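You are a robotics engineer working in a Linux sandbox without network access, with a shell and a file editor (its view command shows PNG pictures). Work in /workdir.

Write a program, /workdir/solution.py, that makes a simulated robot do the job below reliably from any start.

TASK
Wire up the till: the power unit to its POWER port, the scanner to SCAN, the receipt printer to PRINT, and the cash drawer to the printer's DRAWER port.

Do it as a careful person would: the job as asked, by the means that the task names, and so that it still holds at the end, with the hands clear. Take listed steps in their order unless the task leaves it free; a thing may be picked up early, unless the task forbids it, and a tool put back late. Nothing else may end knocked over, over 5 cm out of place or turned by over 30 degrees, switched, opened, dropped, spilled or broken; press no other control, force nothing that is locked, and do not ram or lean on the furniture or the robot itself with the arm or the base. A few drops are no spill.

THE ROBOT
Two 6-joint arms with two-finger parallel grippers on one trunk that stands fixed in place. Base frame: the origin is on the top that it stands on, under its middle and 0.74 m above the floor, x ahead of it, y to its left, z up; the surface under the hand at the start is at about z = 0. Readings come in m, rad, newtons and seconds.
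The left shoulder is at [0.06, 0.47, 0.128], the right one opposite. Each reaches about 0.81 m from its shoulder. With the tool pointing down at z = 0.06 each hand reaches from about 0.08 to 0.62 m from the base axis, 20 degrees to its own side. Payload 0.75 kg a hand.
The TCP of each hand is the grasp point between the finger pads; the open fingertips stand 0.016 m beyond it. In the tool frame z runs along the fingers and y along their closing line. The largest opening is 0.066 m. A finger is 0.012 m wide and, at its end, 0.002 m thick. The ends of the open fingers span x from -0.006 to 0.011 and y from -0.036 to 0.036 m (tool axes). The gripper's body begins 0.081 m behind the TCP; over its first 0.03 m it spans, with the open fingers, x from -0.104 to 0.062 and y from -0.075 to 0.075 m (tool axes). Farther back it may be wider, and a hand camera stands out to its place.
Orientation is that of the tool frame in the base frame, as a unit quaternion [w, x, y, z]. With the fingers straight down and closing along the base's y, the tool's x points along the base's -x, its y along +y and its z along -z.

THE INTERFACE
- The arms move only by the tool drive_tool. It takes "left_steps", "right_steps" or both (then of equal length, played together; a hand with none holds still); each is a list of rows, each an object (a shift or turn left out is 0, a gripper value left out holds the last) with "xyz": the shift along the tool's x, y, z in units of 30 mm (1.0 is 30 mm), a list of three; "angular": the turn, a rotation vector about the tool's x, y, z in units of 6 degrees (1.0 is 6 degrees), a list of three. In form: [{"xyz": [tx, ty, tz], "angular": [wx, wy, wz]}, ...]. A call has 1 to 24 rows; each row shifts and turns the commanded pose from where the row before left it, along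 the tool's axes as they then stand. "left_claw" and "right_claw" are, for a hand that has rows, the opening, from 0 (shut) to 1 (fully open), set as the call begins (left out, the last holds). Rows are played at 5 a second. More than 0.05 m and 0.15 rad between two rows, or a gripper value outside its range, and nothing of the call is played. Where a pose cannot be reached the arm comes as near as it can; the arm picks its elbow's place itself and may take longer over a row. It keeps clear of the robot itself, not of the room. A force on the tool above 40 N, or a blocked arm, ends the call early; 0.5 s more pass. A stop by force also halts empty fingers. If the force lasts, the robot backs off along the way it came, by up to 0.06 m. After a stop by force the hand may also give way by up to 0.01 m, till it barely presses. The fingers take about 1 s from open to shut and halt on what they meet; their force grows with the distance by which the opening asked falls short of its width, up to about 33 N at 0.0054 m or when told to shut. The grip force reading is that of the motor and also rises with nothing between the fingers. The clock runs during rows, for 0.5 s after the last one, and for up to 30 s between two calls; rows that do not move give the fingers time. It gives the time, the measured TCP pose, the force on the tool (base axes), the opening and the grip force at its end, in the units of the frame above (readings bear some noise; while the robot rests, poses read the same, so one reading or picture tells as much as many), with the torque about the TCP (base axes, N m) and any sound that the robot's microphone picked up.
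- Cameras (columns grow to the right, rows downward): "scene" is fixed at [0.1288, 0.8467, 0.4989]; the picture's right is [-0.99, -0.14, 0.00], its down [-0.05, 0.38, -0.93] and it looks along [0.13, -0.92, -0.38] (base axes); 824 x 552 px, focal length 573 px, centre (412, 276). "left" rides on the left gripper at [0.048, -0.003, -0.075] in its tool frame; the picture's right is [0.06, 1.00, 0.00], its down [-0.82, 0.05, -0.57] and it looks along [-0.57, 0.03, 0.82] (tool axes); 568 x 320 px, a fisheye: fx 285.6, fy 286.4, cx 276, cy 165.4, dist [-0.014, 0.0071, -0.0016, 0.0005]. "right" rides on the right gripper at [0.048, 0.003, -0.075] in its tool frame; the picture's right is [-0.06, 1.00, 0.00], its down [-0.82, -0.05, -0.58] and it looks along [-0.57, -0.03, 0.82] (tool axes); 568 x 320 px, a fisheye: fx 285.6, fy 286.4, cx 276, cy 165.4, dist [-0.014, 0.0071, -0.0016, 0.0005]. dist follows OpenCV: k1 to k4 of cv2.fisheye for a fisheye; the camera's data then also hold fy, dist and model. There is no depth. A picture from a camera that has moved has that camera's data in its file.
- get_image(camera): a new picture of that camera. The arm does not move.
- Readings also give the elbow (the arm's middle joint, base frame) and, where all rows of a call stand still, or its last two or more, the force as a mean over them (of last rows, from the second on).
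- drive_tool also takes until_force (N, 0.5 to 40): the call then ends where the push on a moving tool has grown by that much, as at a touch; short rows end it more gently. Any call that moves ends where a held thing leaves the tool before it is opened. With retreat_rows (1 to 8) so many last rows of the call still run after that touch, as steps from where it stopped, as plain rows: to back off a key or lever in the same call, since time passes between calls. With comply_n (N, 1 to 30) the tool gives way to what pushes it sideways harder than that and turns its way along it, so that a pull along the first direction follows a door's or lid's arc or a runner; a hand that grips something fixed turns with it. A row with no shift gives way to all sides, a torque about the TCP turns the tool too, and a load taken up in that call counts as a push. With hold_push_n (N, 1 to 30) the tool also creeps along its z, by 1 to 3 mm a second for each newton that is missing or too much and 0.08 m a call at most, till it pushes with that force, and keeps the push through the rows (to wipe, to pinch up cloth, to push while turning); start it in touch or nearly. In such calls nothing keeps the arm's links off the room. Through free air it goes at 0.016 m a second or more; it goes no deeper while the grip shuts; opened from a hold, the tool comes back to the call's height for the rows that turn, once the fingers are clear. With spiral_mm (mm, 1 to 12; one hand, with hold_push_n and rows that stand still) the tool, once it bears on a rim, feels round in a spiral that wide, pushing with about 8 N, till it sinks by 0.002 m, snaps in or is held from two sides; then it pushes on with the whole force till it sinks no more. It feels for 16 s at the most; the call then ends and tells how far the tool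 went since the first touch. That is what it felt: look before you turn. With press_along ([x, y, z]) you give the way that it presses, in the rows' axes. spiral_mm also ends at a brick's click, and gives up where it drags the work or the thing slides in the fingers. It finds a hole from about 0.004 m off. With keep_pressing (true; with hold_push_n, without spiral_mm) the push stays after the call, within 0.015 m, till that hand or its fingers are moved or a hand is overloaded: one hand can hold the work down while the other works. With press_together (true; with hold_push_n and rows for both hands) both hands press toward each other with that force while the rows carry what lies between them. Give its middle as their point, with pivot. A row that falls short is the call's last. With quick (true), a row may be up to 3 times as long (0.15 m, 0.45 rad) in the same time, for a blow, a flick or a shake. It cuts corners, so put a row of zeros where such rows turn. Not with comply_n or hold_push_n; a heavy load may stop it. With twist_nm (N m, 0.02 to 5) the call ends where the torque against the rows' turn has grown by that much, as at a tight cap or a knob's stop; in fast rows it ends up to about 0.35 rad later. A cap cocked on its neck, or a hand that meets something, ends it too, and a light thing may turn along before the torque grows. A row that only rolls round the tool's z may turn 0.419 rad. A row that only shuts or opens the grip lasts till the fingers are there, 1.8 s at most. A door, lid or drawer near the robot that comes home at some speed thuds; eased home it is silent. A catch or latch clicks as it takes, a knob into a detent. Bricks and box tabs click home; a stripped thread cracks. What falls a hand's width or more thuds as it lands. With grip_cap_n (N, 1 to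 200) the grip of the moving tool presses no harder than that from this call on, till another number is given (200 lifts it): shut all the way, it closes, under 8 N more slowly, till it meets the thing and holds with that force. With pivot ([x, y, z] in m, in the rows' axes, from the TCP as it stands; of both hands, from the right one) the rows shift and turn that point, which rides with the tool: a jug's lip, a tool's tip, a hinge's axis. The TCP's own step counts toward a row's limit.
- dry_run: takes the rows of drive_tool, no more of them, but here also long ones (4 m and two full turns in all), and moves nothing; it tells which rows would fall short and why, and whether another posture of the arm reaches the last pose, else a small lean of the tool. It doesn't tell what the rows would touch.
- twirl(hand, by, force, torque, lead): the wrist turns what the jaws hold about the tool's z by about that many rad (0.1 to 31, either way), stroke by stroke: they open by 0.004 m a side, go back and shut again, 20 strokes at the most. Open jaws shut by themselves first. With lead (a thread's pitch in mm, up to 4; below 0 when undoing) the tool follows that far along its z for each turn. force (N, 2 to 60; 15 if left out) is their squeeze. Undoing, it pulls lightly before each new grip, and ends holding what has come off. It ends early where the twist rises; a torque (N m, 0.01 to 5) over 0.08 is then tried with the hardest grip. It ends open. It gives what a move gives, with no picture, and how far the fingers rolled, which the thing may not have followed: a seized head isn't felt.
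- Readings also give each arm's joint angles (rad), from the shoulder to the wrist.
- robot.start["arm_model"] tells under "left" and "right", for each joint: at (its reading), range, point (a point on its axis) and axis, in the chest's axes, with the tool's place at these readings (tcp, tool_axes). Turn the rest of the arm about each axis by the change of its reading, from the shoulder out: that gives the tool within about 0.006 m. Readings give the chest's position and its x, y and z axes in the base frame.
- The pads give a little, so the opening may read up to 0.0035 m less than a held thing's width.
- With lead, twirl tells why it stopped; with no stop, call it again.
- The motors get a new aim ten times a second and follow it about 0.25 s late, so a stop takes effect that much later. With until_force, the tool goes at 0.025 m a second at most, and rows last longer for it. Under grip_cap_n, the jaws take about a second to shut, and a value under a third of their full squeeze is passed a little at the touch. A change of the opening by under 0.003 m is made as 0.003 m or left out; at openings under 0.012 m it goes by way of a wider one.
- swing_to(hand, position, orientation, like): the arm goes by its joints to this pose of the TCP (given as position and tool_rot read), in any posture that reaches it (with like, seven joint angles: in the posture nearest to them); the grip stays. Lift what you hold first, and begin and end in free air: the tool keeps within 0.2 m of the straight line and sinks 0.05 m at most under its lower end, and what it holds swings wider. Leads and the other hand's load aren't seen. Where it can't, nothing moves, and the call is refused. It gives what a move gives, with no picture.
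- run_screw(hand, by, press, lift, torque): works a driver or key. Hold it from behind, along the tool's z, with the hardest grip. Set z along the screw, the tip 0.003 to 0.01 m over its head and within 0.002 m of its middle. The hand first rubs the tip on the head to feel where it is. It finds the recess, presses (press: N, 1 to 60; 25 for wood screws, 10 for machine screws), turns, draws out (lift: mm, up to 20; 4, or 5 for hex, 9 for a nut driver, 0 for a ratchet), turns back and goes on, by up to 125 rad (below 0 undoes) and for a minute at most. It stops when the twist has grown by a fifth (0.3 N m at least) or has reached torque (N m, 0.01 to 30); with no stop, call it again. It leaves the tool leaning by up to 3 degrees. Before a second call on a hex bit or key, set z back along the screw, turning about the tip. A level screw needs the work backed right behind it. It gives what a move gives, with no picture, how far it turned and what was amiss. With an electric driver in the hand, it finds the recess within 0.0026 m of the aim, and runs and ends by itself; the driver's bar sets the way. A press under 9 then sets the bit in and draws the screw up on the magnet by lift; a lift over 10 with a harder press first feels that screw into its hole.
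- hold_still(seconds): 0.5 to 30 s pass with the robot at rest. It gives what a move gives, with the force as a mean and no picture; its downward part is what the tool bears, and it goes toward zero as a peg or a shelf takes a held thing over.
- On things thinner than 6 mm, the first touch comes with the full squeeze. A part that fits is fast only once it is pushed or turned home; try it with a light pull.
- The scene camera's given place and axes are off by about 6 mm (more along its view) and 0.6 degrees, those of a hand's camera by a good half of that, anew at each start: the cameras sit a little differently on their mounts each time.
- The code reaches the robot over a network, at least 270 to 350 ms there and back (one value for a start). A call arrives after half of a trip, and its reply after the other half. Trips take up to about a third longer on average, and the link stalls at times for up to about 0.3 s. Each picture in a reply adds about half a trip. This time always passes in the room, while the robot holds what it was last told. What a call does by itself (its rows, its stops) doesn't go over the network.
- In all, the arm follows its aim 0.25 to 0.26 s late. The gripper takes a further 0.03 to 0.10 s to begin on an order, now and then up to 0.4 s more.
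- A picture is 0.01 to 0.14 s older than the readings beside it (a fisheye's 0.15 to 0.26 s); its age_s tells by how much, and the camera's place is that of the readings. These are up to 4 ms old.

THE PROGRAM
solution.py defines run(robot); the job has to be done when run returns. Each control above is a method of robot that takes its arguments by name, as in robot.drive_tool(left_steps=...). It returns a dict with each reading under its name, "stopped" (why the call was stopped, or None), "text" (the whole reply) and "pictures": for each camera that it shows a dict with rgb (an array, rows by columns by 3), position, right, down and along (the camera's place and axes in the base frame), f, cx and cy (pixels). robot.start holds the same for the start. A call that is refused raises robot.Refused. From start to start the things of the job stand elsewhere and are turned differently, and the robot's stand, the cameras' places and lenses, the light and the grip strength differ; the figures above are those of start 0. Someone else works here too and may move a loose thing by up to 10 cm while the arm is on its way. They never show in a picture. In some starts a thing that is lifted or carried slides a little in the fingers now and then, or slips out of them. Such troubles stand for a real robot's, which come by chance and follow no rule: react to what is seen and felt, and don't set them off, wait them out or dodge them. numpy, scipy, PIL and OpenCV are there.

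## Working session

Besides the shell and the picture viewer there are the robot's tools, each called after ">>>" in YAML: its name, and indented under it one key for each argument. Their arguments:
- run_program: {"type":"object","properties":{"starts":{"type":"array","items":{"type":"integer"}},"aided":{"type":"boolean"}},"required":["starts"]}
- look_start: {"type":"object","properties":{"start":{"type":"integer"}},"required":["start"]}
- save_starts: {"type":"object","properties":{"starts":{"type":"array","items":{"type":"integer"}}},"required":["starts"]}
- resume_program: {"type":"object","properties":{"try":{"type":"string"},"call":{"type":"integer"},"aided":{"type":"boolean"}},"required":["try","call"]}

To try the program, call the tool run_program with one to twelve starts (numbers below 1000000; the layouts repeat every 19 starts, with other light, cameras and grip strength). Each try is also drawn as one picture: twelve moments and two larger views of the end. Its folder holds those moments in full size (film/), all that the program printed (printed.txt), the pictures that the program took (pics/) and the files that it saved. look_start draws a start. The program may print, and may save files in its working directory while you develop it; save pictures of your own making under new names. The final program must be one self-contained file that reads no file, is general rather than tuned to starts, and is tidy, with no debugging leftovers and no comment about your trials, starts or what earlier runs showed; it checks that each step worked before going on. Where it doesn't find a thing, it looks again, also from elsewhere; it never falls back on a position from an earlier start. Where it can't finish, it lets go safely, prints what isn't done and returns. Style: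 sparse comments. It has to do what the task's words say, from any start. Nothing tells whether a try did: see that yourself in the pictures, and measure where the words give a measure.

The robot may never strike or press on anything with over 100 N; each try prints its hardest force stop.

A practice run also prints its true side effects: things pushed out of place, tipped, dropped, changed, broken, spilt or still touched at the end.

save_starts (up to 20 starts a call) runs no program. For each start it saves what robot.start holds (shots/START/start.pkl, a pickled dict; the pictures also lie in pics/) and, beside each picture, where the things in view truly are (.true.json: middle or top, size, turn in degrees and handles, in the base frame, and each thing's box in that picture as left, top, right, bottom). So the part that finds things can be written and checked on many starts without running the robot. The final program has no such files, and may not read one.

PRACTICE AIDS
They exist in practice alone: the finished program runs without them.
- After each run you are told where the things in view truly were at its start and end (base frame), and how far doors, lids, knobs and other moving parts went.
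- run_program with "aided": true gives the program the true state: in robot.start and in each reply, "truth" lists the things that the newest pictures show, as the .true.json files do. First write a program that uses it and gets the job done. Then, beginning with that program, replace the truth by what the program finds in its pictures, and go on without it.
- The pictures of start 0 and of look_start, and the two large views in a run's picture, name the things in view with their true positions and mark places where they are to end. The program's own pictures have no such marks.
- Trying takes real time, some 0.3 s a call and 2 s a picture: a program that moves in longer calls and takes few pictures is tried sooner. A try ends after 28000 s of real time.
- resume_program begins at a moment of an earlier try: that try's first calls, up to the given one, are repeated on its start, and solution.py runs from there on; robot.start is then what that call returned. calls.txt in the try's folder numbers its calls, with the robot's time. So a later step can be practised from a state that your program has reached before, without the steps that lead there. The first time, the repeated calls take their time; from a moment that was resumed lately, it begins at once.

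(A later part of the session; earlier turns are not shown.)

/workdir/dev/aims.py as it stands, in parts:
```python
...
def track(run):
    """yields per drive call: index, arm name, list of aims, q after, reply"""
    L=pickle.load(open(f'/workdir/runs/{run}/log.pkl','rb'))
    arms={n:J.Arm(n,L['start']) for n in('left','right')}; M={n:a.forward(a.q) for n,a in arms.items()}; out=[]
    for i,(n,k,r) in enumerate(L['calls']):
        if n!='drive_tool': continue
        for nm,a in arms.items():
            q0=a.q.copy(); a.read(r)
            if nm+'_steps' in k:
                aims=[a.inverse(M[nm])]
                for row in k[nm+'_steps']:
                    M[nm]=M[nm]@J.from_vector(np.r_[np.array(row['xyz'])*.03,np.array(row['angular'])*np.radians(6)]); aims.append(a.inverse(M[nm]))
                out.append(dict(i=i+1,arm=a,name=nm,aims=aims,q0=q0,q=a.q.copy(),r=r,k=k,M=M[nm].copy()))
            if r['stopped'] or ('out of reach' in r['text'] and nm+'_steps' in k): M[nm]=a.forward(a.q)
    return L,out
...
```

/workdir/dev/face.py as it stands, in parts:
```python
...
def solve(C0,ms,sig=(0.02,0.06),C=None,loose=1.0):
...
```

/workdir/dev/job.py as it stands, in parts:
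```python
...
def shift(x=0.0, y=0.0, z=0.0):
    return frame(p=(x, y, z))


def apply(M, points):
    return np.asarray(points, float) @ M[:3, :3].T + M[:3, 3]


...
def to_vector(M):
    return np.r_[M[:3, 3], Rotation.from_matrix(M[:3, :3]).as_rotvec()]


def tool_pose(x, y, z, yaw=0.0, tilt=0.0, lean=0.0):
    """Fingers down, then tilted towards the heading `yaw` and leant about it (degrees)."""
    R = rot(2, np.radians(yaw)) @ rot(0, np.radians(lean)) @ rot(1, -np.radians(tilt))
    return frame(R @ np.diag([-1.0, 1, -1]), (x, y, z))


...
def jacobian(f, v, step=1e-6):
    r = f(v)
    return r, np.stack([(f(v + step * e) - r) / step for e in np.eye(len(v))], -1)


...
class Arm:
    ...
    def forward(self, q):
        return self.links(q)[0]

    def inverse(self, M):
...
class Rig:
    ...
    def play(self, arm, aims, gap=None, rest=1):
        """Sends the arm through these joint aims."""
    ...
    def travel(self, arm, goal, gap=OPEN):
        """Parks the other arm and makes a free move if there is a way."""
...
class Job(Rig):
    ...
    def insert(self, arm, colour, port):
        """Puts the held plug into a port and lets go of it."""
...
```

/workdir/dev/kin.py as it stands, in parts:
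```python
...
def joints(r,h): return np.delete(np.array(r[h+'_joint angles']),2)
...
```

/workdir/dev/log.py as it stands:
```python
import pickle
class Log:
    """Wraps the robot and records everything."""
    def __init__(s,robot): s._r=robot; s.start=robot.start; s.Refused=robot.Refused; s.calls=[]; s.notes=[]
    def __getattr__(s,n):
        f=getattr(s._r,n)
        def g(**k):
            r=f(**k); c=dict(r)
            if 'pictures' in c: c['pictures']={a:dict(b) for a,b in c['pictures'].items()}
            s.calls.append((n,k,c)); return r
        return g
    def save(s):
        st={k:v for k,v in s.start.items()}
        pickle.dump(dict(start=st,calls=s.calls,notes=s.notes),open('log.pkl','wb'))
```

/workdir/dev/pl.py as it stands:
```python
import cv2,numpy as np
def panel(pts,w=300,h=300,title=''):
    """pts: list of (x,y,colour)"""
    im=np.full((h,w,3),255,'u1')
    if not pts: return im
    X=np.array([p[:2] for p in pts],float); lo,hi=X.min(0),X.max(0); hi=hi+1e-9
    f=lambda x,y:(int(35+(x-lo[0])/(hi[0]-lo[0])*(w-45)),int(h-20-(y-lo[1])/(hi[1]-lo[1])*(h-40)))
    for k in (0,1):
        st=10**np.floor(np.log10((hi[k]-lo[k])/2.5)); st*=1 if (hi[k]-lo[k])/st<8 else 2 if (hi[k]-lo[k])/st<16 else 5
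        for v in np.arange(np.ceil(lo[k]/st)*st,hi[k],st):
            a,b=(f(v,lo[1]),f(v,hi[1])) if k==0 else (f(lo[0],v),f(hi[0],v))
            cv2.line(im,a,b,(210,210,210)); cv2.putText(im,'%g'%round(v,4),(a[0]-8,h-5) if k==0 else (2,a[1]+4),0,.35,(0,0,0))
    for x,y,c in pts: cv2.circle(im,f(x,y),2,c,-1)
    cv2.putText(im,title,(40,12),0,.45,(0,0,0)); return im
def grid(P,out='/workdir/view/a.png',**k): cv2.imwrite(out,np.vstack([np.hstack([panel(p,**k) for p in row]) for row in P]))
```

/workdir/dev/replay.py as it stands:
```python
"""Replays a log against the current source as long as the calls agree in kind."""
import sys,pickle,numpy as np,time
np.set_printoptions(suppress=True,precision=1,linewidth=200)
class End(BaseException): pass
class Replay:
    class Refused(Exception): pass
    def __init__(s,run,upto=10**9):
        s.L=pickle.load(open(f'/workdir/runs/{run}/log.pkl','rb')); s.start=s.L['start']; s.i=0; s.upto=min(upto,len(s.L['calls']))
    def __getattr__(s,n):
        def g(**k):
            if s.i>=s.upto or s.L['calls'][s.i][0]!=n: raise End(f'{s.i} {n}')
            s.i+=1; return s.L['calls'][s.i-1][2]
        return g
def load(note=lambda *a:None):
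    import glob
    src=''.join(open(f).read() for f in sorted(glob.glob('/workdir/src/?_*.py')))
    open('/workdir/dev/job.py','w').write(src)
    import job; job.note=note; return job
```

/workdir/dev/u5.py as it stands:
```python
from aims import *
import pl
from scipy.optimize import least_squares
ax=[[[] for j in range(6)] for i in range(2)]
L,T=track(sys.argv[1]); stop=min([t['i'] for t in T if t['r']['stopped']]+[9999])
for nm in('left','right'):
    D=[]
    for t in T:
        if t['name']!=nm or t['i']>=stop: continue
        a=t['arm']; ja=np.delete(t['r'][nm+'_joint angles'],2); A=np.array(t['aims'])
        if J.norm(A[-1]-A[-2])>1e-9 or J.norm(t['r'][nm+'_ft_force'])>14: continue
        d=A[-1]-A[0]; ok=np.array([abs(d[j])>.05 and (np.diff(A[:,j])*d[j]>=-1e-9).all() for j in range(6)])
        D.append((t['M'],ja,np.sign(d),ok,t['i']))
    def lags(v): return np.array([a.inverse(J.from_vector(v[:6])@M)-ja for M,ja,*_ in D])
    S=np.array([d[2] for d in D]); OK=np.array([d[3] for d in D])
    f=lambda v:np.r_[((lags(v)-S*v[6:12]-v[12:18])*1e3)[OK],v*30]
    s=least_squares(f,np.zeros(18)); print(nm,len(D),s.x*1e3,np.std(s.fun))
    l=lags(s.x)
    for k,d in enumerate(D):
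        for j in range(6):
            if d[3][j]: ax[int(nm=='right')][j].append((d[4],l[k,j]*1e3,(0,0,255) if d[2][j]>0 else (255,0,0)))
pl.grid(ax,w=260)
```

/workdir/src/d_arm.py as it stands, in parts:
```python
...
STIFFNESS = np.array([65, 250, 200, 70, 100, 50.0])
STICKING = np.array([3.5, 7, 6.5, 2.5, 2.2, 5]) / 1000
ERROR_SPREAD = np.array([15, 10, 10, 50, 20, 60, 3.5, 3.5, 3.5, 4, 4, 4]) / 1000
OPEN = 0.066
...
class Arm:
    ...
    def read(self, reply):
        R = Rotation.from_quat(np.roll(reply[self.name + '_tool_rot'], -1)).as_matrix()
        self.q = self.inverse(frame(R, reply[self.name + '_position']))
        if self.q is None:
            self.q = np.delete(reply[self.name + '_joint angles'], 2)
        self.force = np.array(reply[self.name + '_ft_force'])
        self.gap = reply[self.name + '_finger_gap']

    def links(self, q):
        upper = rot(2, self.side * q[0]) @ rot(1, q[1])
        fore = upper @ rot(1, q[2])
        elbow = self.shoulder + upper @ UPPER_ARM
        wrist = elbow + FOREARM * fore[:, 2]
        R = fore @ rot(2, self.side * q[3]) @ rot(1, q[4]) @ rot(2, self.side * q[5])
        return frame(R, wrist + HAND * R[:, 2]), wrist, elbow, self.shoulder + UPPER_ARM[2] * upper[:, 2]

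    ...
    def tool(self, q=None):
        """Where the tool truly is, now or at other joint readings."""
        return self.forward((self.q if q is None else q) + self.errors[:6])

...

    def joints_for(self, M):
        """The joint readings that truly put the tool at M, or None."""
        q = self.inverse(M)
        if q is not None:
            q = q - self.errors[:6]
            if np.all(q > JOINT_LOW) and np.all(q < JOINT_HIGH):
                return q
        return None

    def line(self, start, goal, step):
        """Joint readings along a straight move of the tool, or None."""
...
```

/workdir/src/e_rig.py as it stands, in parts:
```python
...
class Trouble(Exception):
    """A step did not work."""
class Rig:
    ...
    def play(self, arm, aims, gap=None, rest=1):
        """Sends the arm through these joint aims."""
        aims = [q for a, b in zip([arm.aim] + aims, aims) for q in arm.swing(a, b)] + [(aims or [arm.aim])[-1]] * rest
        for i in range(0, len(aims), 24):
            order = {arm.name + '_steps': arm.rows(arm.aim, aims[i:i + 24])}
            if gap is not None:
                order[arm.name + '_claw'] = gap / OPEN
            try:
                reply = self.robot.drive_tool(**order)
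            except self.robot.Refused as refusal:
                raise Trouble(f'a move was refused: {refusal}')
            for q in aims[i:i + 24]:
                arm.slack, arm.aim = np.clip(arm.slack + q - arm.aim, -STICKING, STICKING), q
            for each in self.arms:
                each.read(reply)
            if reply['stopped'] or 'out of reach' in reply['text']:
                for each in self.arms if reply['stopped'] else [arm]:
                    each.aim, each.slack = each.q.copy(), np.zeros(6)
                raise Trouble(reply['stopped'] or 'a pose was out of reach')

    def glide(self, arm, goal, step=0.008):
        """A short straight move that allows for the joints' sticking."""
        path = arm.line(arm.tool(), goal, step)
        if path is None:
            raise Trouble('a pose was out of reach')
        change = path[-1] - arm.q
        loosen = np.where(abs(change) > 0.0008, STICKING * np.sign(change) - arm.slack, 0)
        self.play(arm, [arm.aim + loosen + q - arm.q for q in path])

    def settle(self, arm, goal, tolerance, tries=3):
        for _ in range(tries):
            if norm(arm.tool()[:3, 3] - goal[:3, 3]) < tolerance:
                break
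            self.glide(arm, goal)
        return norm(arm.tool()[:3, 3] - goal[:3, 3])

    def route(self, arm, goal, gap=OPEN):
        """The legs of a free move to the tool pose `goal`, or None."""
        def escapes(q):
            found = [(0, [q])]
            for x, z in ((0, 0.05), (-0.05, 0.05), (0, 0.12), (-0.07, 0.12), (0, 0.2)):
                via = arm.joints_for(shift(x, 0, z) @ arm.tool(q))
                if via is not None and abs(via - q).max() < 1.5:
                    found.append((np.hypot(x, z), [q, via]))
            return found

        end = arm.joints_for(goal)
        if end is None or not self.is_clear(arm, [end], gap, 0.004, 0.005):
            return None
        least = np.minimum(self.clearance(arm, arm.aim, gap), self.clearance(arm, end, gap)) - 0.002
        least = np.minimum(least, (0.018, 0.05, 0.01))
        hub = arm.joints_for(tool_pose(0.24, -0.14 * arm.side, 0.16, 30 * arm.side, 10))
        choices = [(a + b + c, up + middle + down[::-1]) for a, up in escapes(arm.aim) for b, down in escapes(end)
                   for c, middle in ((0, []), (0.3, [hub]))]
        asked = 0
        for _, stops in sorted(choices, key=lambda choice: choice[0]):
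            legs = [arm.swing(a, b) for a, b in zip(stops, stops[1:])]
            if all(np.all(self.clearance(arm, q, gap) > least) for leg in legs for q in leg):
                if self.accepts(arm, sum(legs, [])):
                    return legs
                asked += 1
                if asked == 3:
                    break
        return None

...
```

View /workdir/view/a.png

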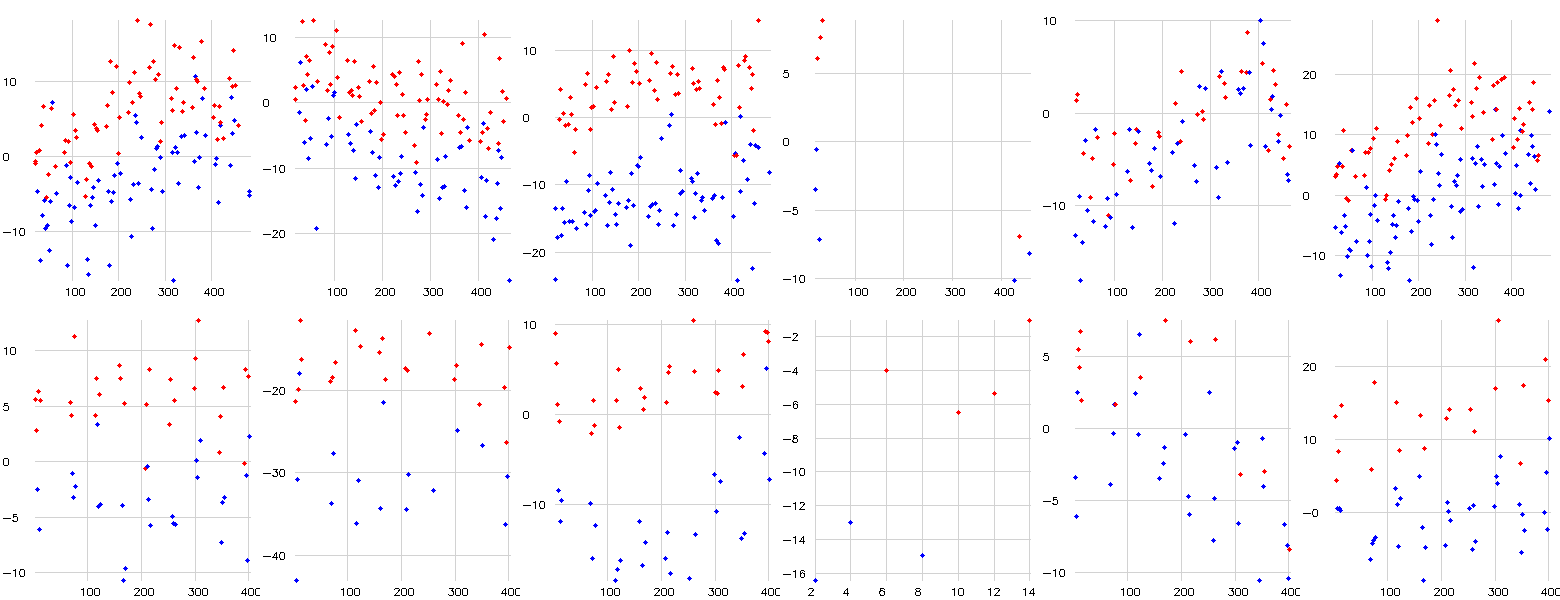

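```bash
cd /workdir; cat > dev/exp_head.py <<'P'
import sys,pickle; sys.path.insert(0,'/workdir/dev')
from replay import load
from log import Log
import numpy as np
J=load()
P
cat dev/exp_head.py > solution.py; cat >> solution.py <<'P'
def run(robot):
    R=Log(robot); job=J.Job(R); job.row=J.shift(.381,.075,.032); out=[]
    for arm,port in ((job.right,'SCAN'),(job.right,'DRAWER'),(job.left,'OUT'),(job.left,'POWER')):
        G=J.tool_pose(.33,job.port(port)[1,3],.07,0,30); job.travel(arm,G,.016); q0=arm.aim.copy(); rec=[]
        d=0
        for st in [4]*5+[-4]*12+[4]*12+[-2]*6:
            d+=st; job.play(arm,[q0+d*1e-3*np.array([1,1,-1,1,1,1])],rest=1); r=R.calls[-1][2]
            rec.append((d,np.delete(r[arm.name+'_joint angles'],2),arm.q.copy(),r[arm.name+'_position']))
        out.append((arm.name,port,q0,rec))
    pickle.dump(out,open('out.pkl','wb')); R.save()
P
```

```text
(no output)
```

>>> run_program:
  starts: [0]
  aided: true

```text
start 0: the program ran to its end; ended at 197 s after 149 calls; force stops 0; side effects: none; picture: runs/012_start0/film.png
truly, at the start (base frame, m): red lead middle [0.338, 0.09, 0.003]; red plug middle [0.338, 0.315, 0.008], turned 0.0 degrees; red plug middle [0.332, -0.134, 0.008], turned 176.0 degrees; yellow lead middle [0.334, -0.257, 0.003]; yellow plug middle [0.35, -0.033, 0.008], turned 3.0 degrees; yellow plug middle [0.309, -0.481, 0.008], turned 175.0 degrees; blue lead middle [0.259, -0.041, 0.003]; blue plug middle [0.224, 0.18, 0.008], turned 9.0 degrees; blue plug middle [0.295, -0.262, 0.008], turned -171.0 degrees; black lead middle [0.178, -0.15, 0.003]; black plug middle [0.15, 0.072, 0.008], turned 7.0 degrees; black plug middle [0.206, -0.372, 0.008], turned -173.0 degrees
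truly, at the end (base frame, m): red lead middle [0.338, 0.09, 0.003]; red plug middle [0.338, 0.315, 0.008], turned 0.0 degrees; red plug middle [0.332, -0.134, 0.008], turned 176.0 degrees; yellow lead middle [0.334, -0.257, 0.003]; yellow plug middle [0.35, -0.033, 0.008], turned 3.0 degrees; yellow plug middle [0.309, -0.481, 0.008], turned 175.0 degrees; blue lead middle [0.259, -0.041, 0.003]; blue plug middle [0.224, 0.18, 0.008], turned 9.0 degrees; blue plug middle [0.295, -0.262, 0.008], turned -171.0 degrees; black lead middle [0.178, -0.15, 0.003]; black plug middle [0.15, 0.072, 0.008], turned 7.0 degrees; black plug middle [0.206, -0.372, 0.008], turned -173.0 degrees
```

```bash
cd /workdir/dev; python3 - <<'P'
import pickle,pl,numpy as np,glob
out=pickle.load(open(sorted(glob.glob('../runs/*/out.pkl'))[-1],'rb')); P=[]
for nm,port,q0,rec in out:
    P.append([[ (d*s,(ja-q0)[j]*1e3,(0,0,255) if (k<5 or 17<=k<29)==(s>0) else (255,0,0)) for k,(d,ja,q,p) in enumerate(rec)] for j,s in enumerate([1,1,-1,1,1,1])])
pl.grid(P,w=250,h=230)
P
```

```text
(no output)
```

View /workdir/view/a.png

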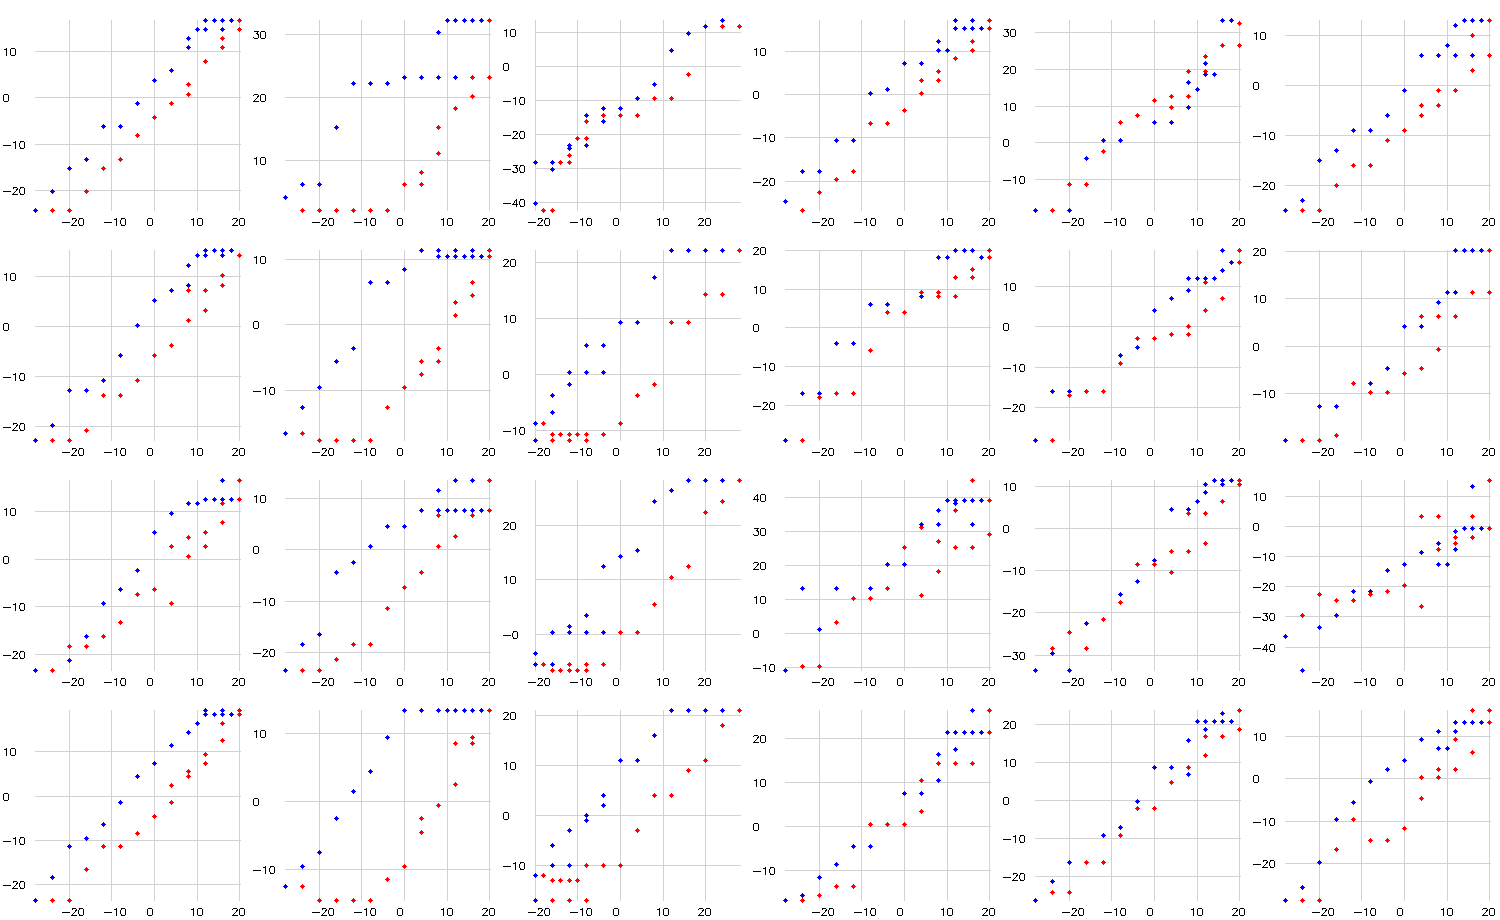

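```bash
cd /workdir/dev; python3 - <<'P'
from aims import *
out=pickle.load(open('../runs/012_start0/out.pkl','rb')); L=pickle.load(open('../runs/012_start0/log.pkl','rb'))
for nm,port,q0,rec in out[1::2]:
    a=J.Arm(nm,L['start']); print(nm,port)
    for k in range(5,30):
        d,ja,q,p=rec[k]; A=a.forward(q0+d*1e-3*np.array([1,1,-1,1,1,1]))
        print(d,((ja-rec[k-1][1])*1e3).round(),'off',(np.array(p)-A[:3,3])*1e3, (J.to_vector(J.inv(A)@a.forward(q))[3:]*1e3).round())
P
```

```text
right DRAWER
16 [0. 0. 0. 0. 0. 0.] off [-0.6 -1.9  0.1] [3. 4. 3.]
12 [ 0.  0.  0.  0. -7.  0.] off [-1.5  0.9 -0.4] [-2.  5.  4.]
8 [-6.  0.  0. -2. -3. -2.] off [-1.1  1.3 -0.9] [1. 6. 9.]
4 [ -1.   0.   1. -10.  -2.  -5.] off [-0.6  2.1 -1.7] [2. 3. 2.]
0 [-2. -3.  2. -4. -3.  0.] off [-1.2  2.8 -1.6] [1. 4. 4.]
-4 [-5. -2.  5.  2. -9. -9.] off [-1.   2.9 -2.5] [-1.  7.  2.]
-8 [-6.  0.  2.  0. -2. -3.] off [-1.1  3.3 -3.5] [ 2. 10.  7.]
-12 [ -5. -10.  11. -10.  -9.   0.] off [-1.1  2.  -2.7] [-2.  7.  8.]
-16 [-2. -2.  0.  0.  0. -5.] off [-1.6  2.7 -2.8] [-1. 10.  7.]
-20 [  0.  -4.   5. -13.   0.   0.] off [-1.5  2.8 -2.6] [2. 3. 2.]
-24 [-7. -3.  0.  0.  0. -7.] off [-1.   1.9 -2.3] [6. 4. 5.]
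-28 [ -3.  -4.   8. -12. -12.   0.] off [-1.1  2.2 -3.2] [ 3.  3. -1.]
-24 [0. 0. 0. 0. 0. 0.] off [ 0.   0.7 -2.2] [ 0. -0. -2.]
-20 [ 0. -1.  0. 11. 11.  0.] off [-0.2 -2.3 -2.1] [9. 3. 2.]
-16 [2. 0. 0. 1. 1. 1.] off [ 0.1 -3.3 -1.5] [ 5.  2. -1.]
-12 [ 7.  0.  0.  0.  0. 11.] off [-0.5 -2.5 -0.8] [ 1. -1.  1.]
-8 [ 0.  0. -5. 11.  7. -2.] off [ 0.1 -3.3  1. ] [1. 2. 5.]
-4 [ 3.  5. -8. 10.  6.  0.] off [ 0.3 -3.1  1.4] [1. 3. 8.]
0 [5. 3. 0. 0. 0. 4.] off [ 0.4 -3.2  1.2] [-1.  2.  2.]
4 [ 2.  4. -4.  5.  1.  1.] off [ 0.6 -3.3  0.7] [-2.  3.  5.]
8 [5. 0. 0. 0. 0. 4.] off [-0.1 -3.3  1.3] [-4.  2. -0.]
12 [ 2.  9. -5.  4.  6.  7.] off [ 0.9 -3.6  0.1] [-4.  0.  2.]
16 [ 5.  1. -4.  0.  3.  5.] off [ 0.9 -3.4  1.1] [-6. -3.  1.]
20 [ 6.  6. -5.  5.  9.  9.] off [ 0.5 -3.8  0.8] [-1. -2.  4.]
18 [1. 0. 0. 0. 0. 0.] off [-0.2 -2.8  0.5] [-1.  0.  6.]
left POWER
16 [ 0.  0.  0.  0. -1. -3.] off [-2.  -0.1  0.4] [-1.  5. -4.]
12 [ 0.  0.  0. -9. -4. -2.] off [-2.3 -2.1  0.1] [-1.  2.  3.]
8 [-5.  0.  0. -1. -3.  0.] off [-2.4 -2.6 -0.6] [-3.  5. -4.]
4 [-3.  0.  7. -9. -7. -2.] off [-2.1 -2.3 -2.7] [-4.  3. -2.]
0 [-4.  0.  0.  0.  0. -5.] off [-2.3 -2.8 -3.2] [-7.  8. -2.]
-4 [-3. -4.  7. -7. -9. -2.] off [-2.3 -2.5 -4. ] [-6.  7. -2.]
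-8 [-6. -5.  7. -5. -7. -3.] off [-2.4 -2.7 -4.5] [-4.  4. -0.]
-12 [-5. -3.  0.  0. -2. -5.] off [-1.6 -2.5 -4.2] [-3.  7. -2.]
-16 [-3. -4.  5. -4. -7. -4.] off [-2.  -3.1 -3.8] [-2.  8. -2.]
-20 [ -2.  -5.   2.  -3.   0. -10.] off [-2.6 -3.3 -3.8] [-3. 10.  3.]
-24 [-7. -2.  7. -4. -5. -6.] off [-2.3 -2.5 -4.6] [-6.  9.  4.]
-28 [-5. -3.  3. -1. -5. -3.] off [-1.6 -2.  -4.9] [-5. 12.  0.]
-24 [0. 0. 0. 0. 2. 0.] off [-0.4 -0.4 -4.1] [-6.  9.  4.]
-20 [ 0. -2.  0.  1.  0.  0.] off [ 0.6  1.  -3.3] [-3.  6.  5.]
-16 [ 7.  0.  0.  2.  8. 12.] off [-0.6  2.3 -2.6] [-5.  4.  1.]
-12 [5. 0. 0. 0. 0. 7.] off [-0.8  1.7 -1.9] [-3.  1. -0.]
-8 [ 0.  0. -5. 14.  7. -5.] off [-1.1  2.9 -0.7] [-2.  6. -1.]
-4 [ 3.  3. -5.  0.  7.  0.] off [-0.   3.3  0.2] [-4.  3.  4.]
0 [4. 2. 0. 0. 0. 3.] off [0.3 3.8 0.3] [-2. -0.  7.]
4 [ 3.  7. -7. 10.  7.  7.] off [-0.4  3.3  0.2] [-3.  5.  0.]
8 [ 7.  2. -4.  0.  4.  5.] off [-0.7  2.6  1. ] [-1.  1.  4.]
12 [  2.   9. -10.  11.   8.   2.] off [-0.   2.6  0.5] [-4.  5. -0.]
16 [5. 1. 0. 0. 0. 4.] off [-0.1  2.5  0.5] [-2.  3.  3.]
20 [ 6.  4. -2.  0.  2.  7.] off [-0.4  2.9  0.1] [-2.  2.  6.]
18 [0. 0. 0. 0. 2. 0.] off [-0.9  1.9 -0. ] [-3.  2.  3.]
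```

```bash
cd /workdir; python3 - <<'P'
p='src/d_arm.py'; s=open(p).read()
s=s.replace("STICKING = np.array([3.5, 7, 6.5, 2.5, 2.2, 5]) / 1000\n","")
s=s.replace('''    def joints_for(self, M):''','''    def sticking(self):
        """How far each joint's aim can run ahead before the joint follows."""
        return np.array([4, 2 + 20 * norm((self.links(self.q)[1] - self.shoulder)[:2]), 7, 2.5, 2.2, 4]) / 1000

    def joints_for(self, M):''')
open(p,'w').write(s)
p='src/e_rig.py'; s=open(p).read()
s=s.replace("""            for q in aims[i:i + 24]:
                arm.slack, arm.aim = np.clip(arm.slack + q - arm.aim, -STICKING, STICKING), q
""","""            band = arm.sticking()
            for q in aims[i:i + 24]:
                arm.slack, arm.aim = np.clip(arm.slack + q - arm.aim, -band, band), q
""")
old=s[s.index("    def glide(self"):s.index("    def route(self")]
new='''    def glide(self, arm, goal, step=0.008):
        """A short straight move that allows for the joints' sticking."""
        path = arm.line(arm.tool(), goal, step)
        if path is None:
            raise Trouble('a pose was out of reach')
        change = path[-1] - arm.q
        loosen = (arm.sticking() * np.sign(change) - arm.slack) * np.clip(abs(change) / 0.012, 0, 1)
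        self.play(arm, [arm.aim + loosen + q - arm.q for q in path])

    def settle(self, arm, goal, tolerance, point=(0, 0, 0), tries=5):
        """Moves to `goal`, then trims a point of the tool with the first three joints. Returns its miss."""
        if norm(to_vector(inv(arm.tool()) @ goal) / np.repeat((0.004, 0.025), 3)) > 1:
            self.glide(arm, goal)
        stalled = np.zeros(3)
        for _ in range(tries):
            miss = apply(goal, point) - apply(arm.tool(), point)
            if norm(miss / tolerance) < 1:
                break
            rates = jacobian(lambda q: apply(arm.tool(q), point), arm.q)[1][:, :3]
            change, before = np.linalg.solve(rates, miss), arm.q[:3]
            matters = abs(change) * norm(rates.T / tolerance, axis=1) > 0.45
            loosen = 0.7 * (arm.sticking()[:3] * np.sign(change) - arm.slack[:3]) + stalled * (stalled * change > 0)
            self.play(arm, [arm.aim + np.r_[change + loosen * matters, 0, 0, 0]], rest=0)
            stalled = 0.0025 * np.sign(change) * matters * ((arm.q[:3] - before) / change < 0.3)
        return apply(arm.tool(), point) - apply(goal, point)

'''
s=s.replace(old,new); open(p,'w').write(s)
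P
cat dev/exp_head.py > solution.py; cat >> solution.py <<'P'
def run(robot):
    R=Log(robot); job=J.Job(R); job.row=J.shift(.381,.075,.032); out=[]; rng=np.random.default_rng(0); pt=np.array([-.02,0,.022])
    for arm,port in ((job.right,'SCAN'),(job.right,'DRAWER'),(job.right,'LOCK'),(job.left,'OUT'),(job.left,'SCANNER'),(job.left,'SCAN')):
        G=J.tool_pose(.33,job.port(port)[1,3],.07,0,30); job.travel(arm,G,.016)
        for k in range(5):
            job.glide(arm,J.shift(*(np.array([-.008,0,0])+rng.normal(0,.002,3)))@G); n=len(R.calls); tr=[]
            job.settle(arm,G,np.array([.0012,.0006,.0006]),pt,8)
            for c in R.calls[n:]:
                arm.read(c[2]); tr.append(J.apply(arm.tool(),pt)-J.apply(G,pt))
            job.glide(arm,J.shift(.003)@arm.tool()); tr.append(J.apply(arm.tool(),pt)-J.apply(G,pt))
            out.append((arm.name,port,np.array(tr)*1e3))
    pickle.dump(out,open('out.pkl','wb')); R.save()
P
cat > dev/u6.py <<'P'
import pickle,glob,numpy as np
out=pickle.load(open(sorted(glob.glob('/workdir/runs/*/out.pkl'))[-1],'rb'))
for nm,port,tr in out: print(nm[0],port[:7].ljust(7),' '.join('%.1f,%.1f'%tuple(t[1:]) for t in tr[:-1]),'| x %.1f->%.1f  %.1f,%.1f'%(tr[-2][0],*tr[-1]))
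print(np.mean([len(t[2])-1 for t in out]),np.sqrt(np.mean([t[2][-1,1:]**2 for t in out],0)))
P
```

```text
(no output)
```

>>> run_program:
  starts: [0]
  aided: true

```text
start 0: the program ran to its end; ended at 303 s after 248 calls; force stops 0; side effects: none; picture: runs/013_start0/film.png
truly, at the start (base frame, m): red lead middle [0.338, 0.09, 0.003]; red plug middle [0.338, 0.315, 0.008], turned 0.0 degrees; red plug middle [0.332, -0.134, 0.008], turned 176.0 degrees; yellow lead middle [0.334, -0.257, 0.003]; yellow plug middle [0.35, -0.033, 0.008], turned 3.0 degrees; yellow plug middle [0.309, -0.481, 0.008], turned 175.0 degrees; blue lead middle [0.259, -0.041, 0.003]; blue plug middle [0.224, 0.18, 0.008], turned 9.0 degrees; blue plug middle [0.295, -0.262, 0.008], turned -171.0 degrees; black lead middle [0.178, -0.15, 0.003]; black plug middle [0.15, 0.072, 0.008], turned 7.0 degrees; black plug middle [0.206, -0.372, 0.008], turned -173.0 degrees
truly, at the end (base frame, m): red lead middle [0.338, 0.09, 0.003]; red plug middle [0.338, 0.315, 0.008], turned 0.0 degrees; red plug middle [0.332, -0.134, 0.008], turned 176.0 degrees; yellow lead middle [0.334, -0.257, 0.003]; yellow plug middle [0.35, -0.033, 0.008], turned 3.0 degrees; yellow plug middle [0.309, -0.481, 0.008], turned 175.0 degrees; blue lead middle [0.259, -0.041, 0.003]; blue plug middle [0.224, 0.18, 0.008], turned 9.0 degrees; blue plug middle [0.295, -0.262, 0.008], turned -171.0 degrees; black lead middle [0.178, -0.15, 0.003]; black plug middle [0.15, 0.072, 0.008], turned 7.0 degrees; black plug middle [0.206, -0.372, 0.008], turned -173.0 degrees
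```

```bash
cd /workdir; python3 dev/u6.py
```

```text
r SCAN    -1.4,1.5 0.2,-0.2 | x 0.1->0.1  2.4,0.6
r SCAN    0.4,0.9 -0.8,-0.4 0.1,-0.8 2.1,0.1 -1.4,-1.5 0.4,3.6 -0.7,-0.9 0.2,-2.7 -1.1,-3.0 | x -0.1->0.5  0.2,0.4
r SCAN    3.8,0.7 -0.1,-1.0 -1.8,-2.1 0.3,1.9 3.6,3.8 -0.3,0.8 -1.4,-2.6 0.4,1.0 0.6,0.1 | x -1.0->-1.1  1.0,0.3
r SCAN    -1.3,1.7 0.1,-1.0 -0.4,-2.6 0.1,-0.2 | x -0.8->-0.7  1.1,0.8
r SCAN    -2.0,2.7 1.5,-1.2 -0.9,-5.8 -0.8,-0.6 1.7,4.2 0.7,1.1 -1.3,-3.9 0.7,2.0 -1.1,-3.3 | x -0.3->0.0  2.1,4.1
r DRAWER  0.3,1.6 0.7,0.5 1.2,0.2 -0.9,-0.8 -1.9,-1.3 -0.9,-1.3 0.3,-0.3 | x -0.6->4.0  1.4,2.7
r DRAWER  -1.6,-2.2 -0.0,-0.1 | x -0.3->2.0  0.7,1.1
r DRAWER  -1.5,1.0 -0.7,-0.9 -0.1,0.4 2.2,1.6 0.2,-0.1 | x 0.3->0.9  -1.2,-0.4
r DRAWER  1.3,0.3 -0.2,1.0 1.4,1.2 0.8,0.7 -1.7,-2.3 -2.3,-1.0 -1.3,-0.7 2.0,1.6 3.4,2.1 | x 0.3->2.0  0.8,0.6
r DRAWER  -0.1,-0.5 0.6,0.7 0.7,0.9 -2.3,-0.8 -1.8,-1.5 2.1,1.0 2.3,0.6 -1.6,-0.4 -1.6,0.4 | x 1.5->3.1  -1.4,0.5
r LOCK    0.8,-0.8 0.1,-0.2 | x -0.2->2.3  0.3,0.1
r LOCK    -0.3,-0.5 0.6,0.4 0.9,0.5 -0.9,-0.3 -1.3,0.4 1.4,-0.8 0.9,-0.6 0.2,0.6 -0.1,1.7 | x 1.0->1.7  -0.4,1.3
r LOCK    0.5,-1.0 -0.4,0.0 | x 0.6->3.3  -0.7,-0.3
r LOCK    -0.3,-0.8 0.5,0.2 | x -0.0->3.7  -0.2,0.3
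r LOCK    -0.0,-0.4 0.2,-0.5 -0.5,-0.4 -0.0,1.9 -0.3,0.5 -0.2,-0.4 | x -0.7->1.3  0.3,-0.6
l OUT     0.3,0.4 -0.4,-0.2 | x 0.0->2.6  0.3,0.4
l OUT     1.4,-0.5 -0.5,0.8 -0.8,0.9 0.2,-1.7 0.0,-0.5 0.3,1.1 0.4,1.3 0.2,-0.7 -0.1,-1.9 | x -2.0->0.6  0.6,-2.8
l OUT     -1.1,-1.6 0.2,-1.4 -0.3,2.6 0.2,-0.3 0.4,-1.9 1.8,-0.2 0.2,-0.4 | x 0.7->2.7  -0.7,-0.4
l OUT     -0.5,-0.3 -1.4,0.2 0.9,-0.1 0.6,0.1 0.0,1.3 -1.1,0.4 0.3,-0.3 | x -0.4->1.8  -0.5,-0.7
l OUT     -0.7,-0.5 0.3,-0.6 -0.1,0.4 | x 0.9->2.8  -0.1,0.2
l SCANNER -0.6,-2.7 -0.4,-1.2 1.9,-0.5 1.7,-0.3 -2.7,2.6 -0.9,0.2 0.2,-0.8 1.6,-1.2 0.3,-0.9 | x -0.8->1.6  -0.6,1.0
l SCANNER 0.1,0.5 -0.7,0.6 -0.4,-0.4 0.6,-0.7 -0.4,-0.2 -1.0,1.1 1.0,1.4 0.1,0.2 | x 0.6->2.2  0.7,-2.0
l SCANNER 0.4,-1.3 -0.0,-0.0 | x 0.4->2.0  -0.5,0.1
l SCANNER 0.2,0.1 | x -0.2->2.4  -0.3,0.1
l SCANNER -0.7,1.1 0.8,-1.9 0.7,-1.9 1.2,0.8 -1.7,1.2 -0.1,-0.9 2.6,-0.7 0.5,0.6 -0.6,0.4 | x 0.3->2.8  -1.4,0.4
l SCAN    -0.8,-0.9 -0.9,-0.8 1.3,-1.3 1.6,0.7 -2.1,2.9 -1.1,1.2 -0.4,-1.5 1.3,-1.5 0.1,-0.7 | x 0.6->3.8  -1.2,2.4
l SCAN    0.4,0.7 0.4,0.1 | x -0.1->1.2  -1.1,0.7
l SCAN    0.5,-1.2 -0.8,0.2 -0.6,2.3 -0.2,1.9 1.0,-1.7 -0.6,0.1 -1.5,-0.1 0.5,1.0 1.0,1.2 | x -0.4->-0.1  0.8,1.6
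l SCAN    -1.1,1.9 -1.5,2.0 0.3,-0.5 0.4,-0.8 0.9,-0.8 0.3,-0.2 | x -0.1->3.2  0.8,0.6
l SCAN    -0.8,1.5 0.2,1.0 0.9,-2.5 -0.9,-0.0 -1.8,0.4 0.6,1.4 0.2,2.8 -0.9,1.1 -0.6,-1.3 | x -0.3->1.6  1.3,-2.1
5.933333333333334 [0.98724004 1.37192582]
```

```bash
cd /workdir/dev; sed -i "s/np.array(row\['xyz'\])\*.03,np.array(row\['angular'\])/RD(np.array(row['xyz']))*.03,RD(np.array(row['angular']))/; s/^J=load()/J=load(); import os; RD=lambda v:np.round(v,int(os.environ.get('RD',9)))/" aims.py; for d in 2 3; do RD=$d python3 u5.py 010_start0; done; head -c 1500 ../runs/013_start0/calls.txt
```

```text
left 166 [ -4.3 -12.1  22.3 -58.4  13.9   5.1   4.2   4.8   7.7  12.1   3.2   4.4   3.8  -3.4  -9.6   6.7   9.9  10.1] 15.644610025667815
right 55 [  2.4   8.    9.2  30.9 -27.8   5.    3.9   7.3   9.4   4.4   0.4   5.1  -3.3  -8.  -30.2 -23.   17.4  10.1] 10.040803117201204
left 166 [ -0.   -5.7   7.4 -23.4   1.1  -0.9   5.    5.3   7.8   6.2   2.1   6.3  -0.5  -5.5  -1.5   1.6  -3.5   8.5] 7.3694752807931785
right 55 [  2.8   3.6   9.7  25.6 -17.9   1.    4.9   6.7   7.6   5.4   2.7   7.    0.5 -25.   -3.1 -10.8  -0.9   6.8] 4.235703503782865
1 2.9 s drive_tool
2 6.3 s drive_tool
3 7.7 s drive_tool
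4 9.0 s drive_tool
5 10.1 s drive_tool
6 11.3 s drive_tool
7 12.8 s drive_tool
8 14.2 s drive_tool
9 15.2 s drive_tool
10 16.2 s drive_tool
11 17.3 s drive_tool
12 18.3 s drive_tool
13 19.5 s drive_tool
14 20.6 s drive_tool
15 21.7 s drive_tool
16 22.7 s drive_tool
17 24.0 s drive_tool
18 25.2 s drive_tool
19 26.4 s drive_tool
20 27.6 s drive_tool
21 28.6 s drive_tool
22 29.6 s drive_tool
23 30.7 s drive_tool
24 31.7 s drive_tool
25 32.9 s drive_tool
26 33.9 s drive_tool
27 34.9 s drive_tool
28 36.2 s drive_tool
29 37.6 s drive_tool
30 39.1 s drive_tool
31 40.3 s drive_tool
32 41.4 s drive_tool
33 42.4 s drive_tool
34 43.6 s drive_tool
35 45.1 s drive_tool
36 46.5 s drive_tool
37 47.6 s drive_tool
38 48.7 s drive_tool
39 49.7 s drive_tool
40 50.9 s drive_tool
41 51.9 s drive_tool
42 52.9 s drive_tool
43 54.2 s drive_tool
44 55.2 s drive_tool
45 56.7 s drive_tool
46 59.5 s drive_tool
47 61.0 s drive_tool
48 62.4 s drive_tool
49 63.9 s drive_tool
50 64.9 s drive_tool
51 66.0 s drive_tool
52 67.0 s drive_tool
53 68.0 s drive_tool
54 69.1 s drive_tool
55 70.1 s drive_tool
56 71.3 s drive_tool
57 72.8 s drive_tool
58 74.1 s drive_tool
59 75.1 s drive_tool
60 76.5 s drive_tool
61 77.8 s drive_tool
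62 78.8 s drive_tool
63 79.8 s drive_tool
64 80.8 s drive_tool
65 81.9 s drive_tool
66 82.9 s drive_tool
67 84.2 s drive_tool
68 85.4 s drive_tool
69 86.6 s drive_tool
70 87.8 s drive_tool
71 89.0 s drive_tool
72 90.0 s drive_tool
7
```

```bash
cd /workdir; cat dev/exp_head.py > solution.py; cat >> solution.py <<'P'
def run(robot):
    R=Log(robot); job=J.Job(R); job.row=J.shift(.381,.075,.032); out=[]; rng=np.random.default_rng(0); pt=np.array([-.02,0,.022])
    for arm,port in ((job.right,'SCAN'),(job.right,'DRAWER'),(job.left,'OUT'),(job.left,'SCAN')):
        G0=J.tool_pose(.33,job.port(port)[1,3],.07,0,30); job.travel(arm,G0,.016)
        for k,prof in enumerate([(22,22,14,7,3,0)]*2+[(22,22,16,11,7,4,2,1,0)]*2+[(22,22,0)]*2):
            G=J.shift(*rng.normal(0,.002,3))@G0; A=G.copy(); tr=[]
            for it in range(4):
                job.play(arm,[arm.inverse(J.shift(-d/1000)@A) for d in prof],rest=0)
                e=J.apply(arm.tool(),pt)-J.apply(G,pt); tr.append(e)
                if it<3: A=J.shift(*(-e*(1,.8,.6)[it]))@A
            job.play(arm,[arm.inverse(J.shift(d/1000)@A) for d in (1,2,3)],rest=0); tr.append(J.apply(arm.tool(),pt)-J.apply(G,pt))
            out.append((arm.name,port,np.array(tr)*1e3))
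    pickle.dump(out,open('out.pkl','wb')); R.save()
P
```

```text
(no output)
```

>>> run_program:
  starts: [0]
  aided: true

```text
start 0: the program ran to its end; ended at 255 s after 129 calls; force stops 0; side effects: none; picture: runs/014_start0/film.png
truly, at the start (base frame, m): red lead middle [0.338, 0.09, 0.003]; red plug middle [0.338, 0.315, 0.008], turned 0.0 degrees; red plug middle [0.332, -0.134, 0.008], turned 176.0 degrees; yellow lead middle [0.334, -0.257, 0.003]; yellow plug middle [0.35, -0.033, 0.008], turned 3.0 degrees; yellow plug middle [0.309, -0.481, 0.008], turned 175.0 degrees; blue lead middle [0.259, -0.041, 0.003]; blue plug middle [0.224, 0.18, 0.008], turned 9.0 degrees; blue plug middle [0.295, -0.262, 0.008], turned -171.0 degrees; black lead middle [0.178, -0.15, 0.003]; black plug middle [0.15, 0.072, 0.008], turned 7.0 degrees; black plug middle [0.206, -0.372, 0.008], turned -173.0 degrees
truly, at the end (base frame, m): red lead middle [0.338, 0.09, 0.003]; red plug middle [0.338, 0.315, 0.008], turned 0.0 degrees; red plug middle [0.332, -0.134, 0.008], turned 176.0 degrees; yellow lead middle [0.334, -0.257, 0.003]; yellow plug middle [0.35, -0.033, 0.008], turned 3.0 degrees; yellow plug middle [0.309, -0.481, 0.008], turned 175.0 degrees; blue lead middle [0.259, -0.041, 0.003]; blue plug middle [0.224, 0.18, 0.008], turned 9.0 degrees; blue plug middle [0.295, -0.262, 0.008], turned -171.0 degrees; black lead middle [0.178, -0.15, 0.003]; black plug middle [0.15, 0.072, 0.008], turned 7.0 degrees; black plug middle [0.206, -0.372, 0.008], turned -173.0 degrees
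```

```bash
cd /workdir; python3 dev/u6.py
```

```text
r SCAN    0.1,0.9 -0.2,0.0 -0.3,-0.9 0.6,0.1 | x -0.1->2.7  1.1,0.9
r SCAN    0.7,0.5 -1.1,-0.3 0.1,0.4 -0.1,0.5 | x 1.2->3.0  0.2,-0.4
r SCAN    0.5,0.6 0.3,0.2 -0.3,-0.6 -0.1,0.1 | x 0.5->3.4  0.4,0.3
r SCAN    0.4,0.6 0.1,-0.1 0.1,-0.2 0.3,-0.4 | x 0.2->3.5  -1.0,0.1
r SCAN    -0.8,0.7 0.9,0.9 -1.6,-2.4 -1.2,-1.0 | x -0.0->0.8  2.0,1.7
r SCAN    0.7,1.0 -0.4,-2.1 -1.0,1.3 -0.4,0.3 | x -0.1->0.7  0.3,0.7
r DRAWER  -0.6,1.3 0.8,0.0 -1.0,-0.0 -0.4,-0.1 | x -0.0->3.2  -1.0,0.3
r DRAWER  -1.7,1.7 1.0,-0.1 -1.3,-0.1 1.2,0.3 | x -0.3->3.7  0.7,-0.2
r DRAWER  -1.5,1.1 1.0,0.9 -0.5,0.2 -1.1,-0.7 | x -0.0->3.9  -0.6,-0.7
r DRAWER  -0.7,1.2 -0.2,0.2 -0.4,-0.3 0.2,0.4 | x -0.4->2.4  0.9,0.8
r DRAWER  -2.5,2.5 -0.6,-0.1 1.2,0.7 0.4,-0.8 | x -0.1->1.9  0.9,-0.8
r DRAWER  -2.6,2.5 -0.4,-0.3 1.6,0.4 -1.1,0.5 | x 0.3->2.4  0.9,-0.7
l OUT     -1.6,-3.1 0.2,-0.1 0.6,0.4 0.4,0.3 | x 0.4->3.4  0.5,0.5
l OUT     -0.7,-2.7 0.3,-0.2 -0.5,-0.1 -0.5,0.5 | x 0.4->3.5  -1.4,0.1
l OUT     -1.8,-3.0 -0.1,1.2 0.2,-0.3 0.1,-0.3 | x -0.7->2.0  1.0,-0.7
l OUT     -0.9,-2.7 -0.2,1.2 0.5,-0.5 -0.1,-0.6 | x 0.0->3.2  -0.6,-0.4
l OUT     -0.1,-3.7 0.4,0.8 -1.0,-1.0 0.7,0.4 | x -0.7->2.2  -0.7,0.9
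l OUT     -0.4,-2.6 0.1,-0.1 -1.0,-0.5 1.1,-0.7 | x -0.5->3.2  -0.9,0.9
l SCAN    1.0,1.3 -0.3,0.7 0.6,-0.4 0.2,-1.0 | x 1.5->3.9  0.0,-0.6
l SCAN    1.3,1.8 -0.7,-0.4 0.6,-1.4 0.0,0.8 | x 0.4->3.4  -0.2,0.6
l SCAN    2.2,0.5 -1.0,1.6 -1.0,-0.3 0.7,-0.3 | x 0.3->3.0  1.1,0.4
l SCAN    1.5,1.4 -0.1,0.4 0.5,0.0 -1.0,0.0 | x -0.7->3.3  -1.0,0.3
l SCAN    3.1,0.6 -1.3,2.1 1.2,-0.9 1.0,-0.9 | x 0.2->2.0  -1.1,0.1
l SCAN    2.9,0.0 -0.5,1.1 1.0,-1.2 -0.8,0.8 | x 1.5->3.0  -2.7,1.8
4.0 [1.04477006 0.74562156]
```

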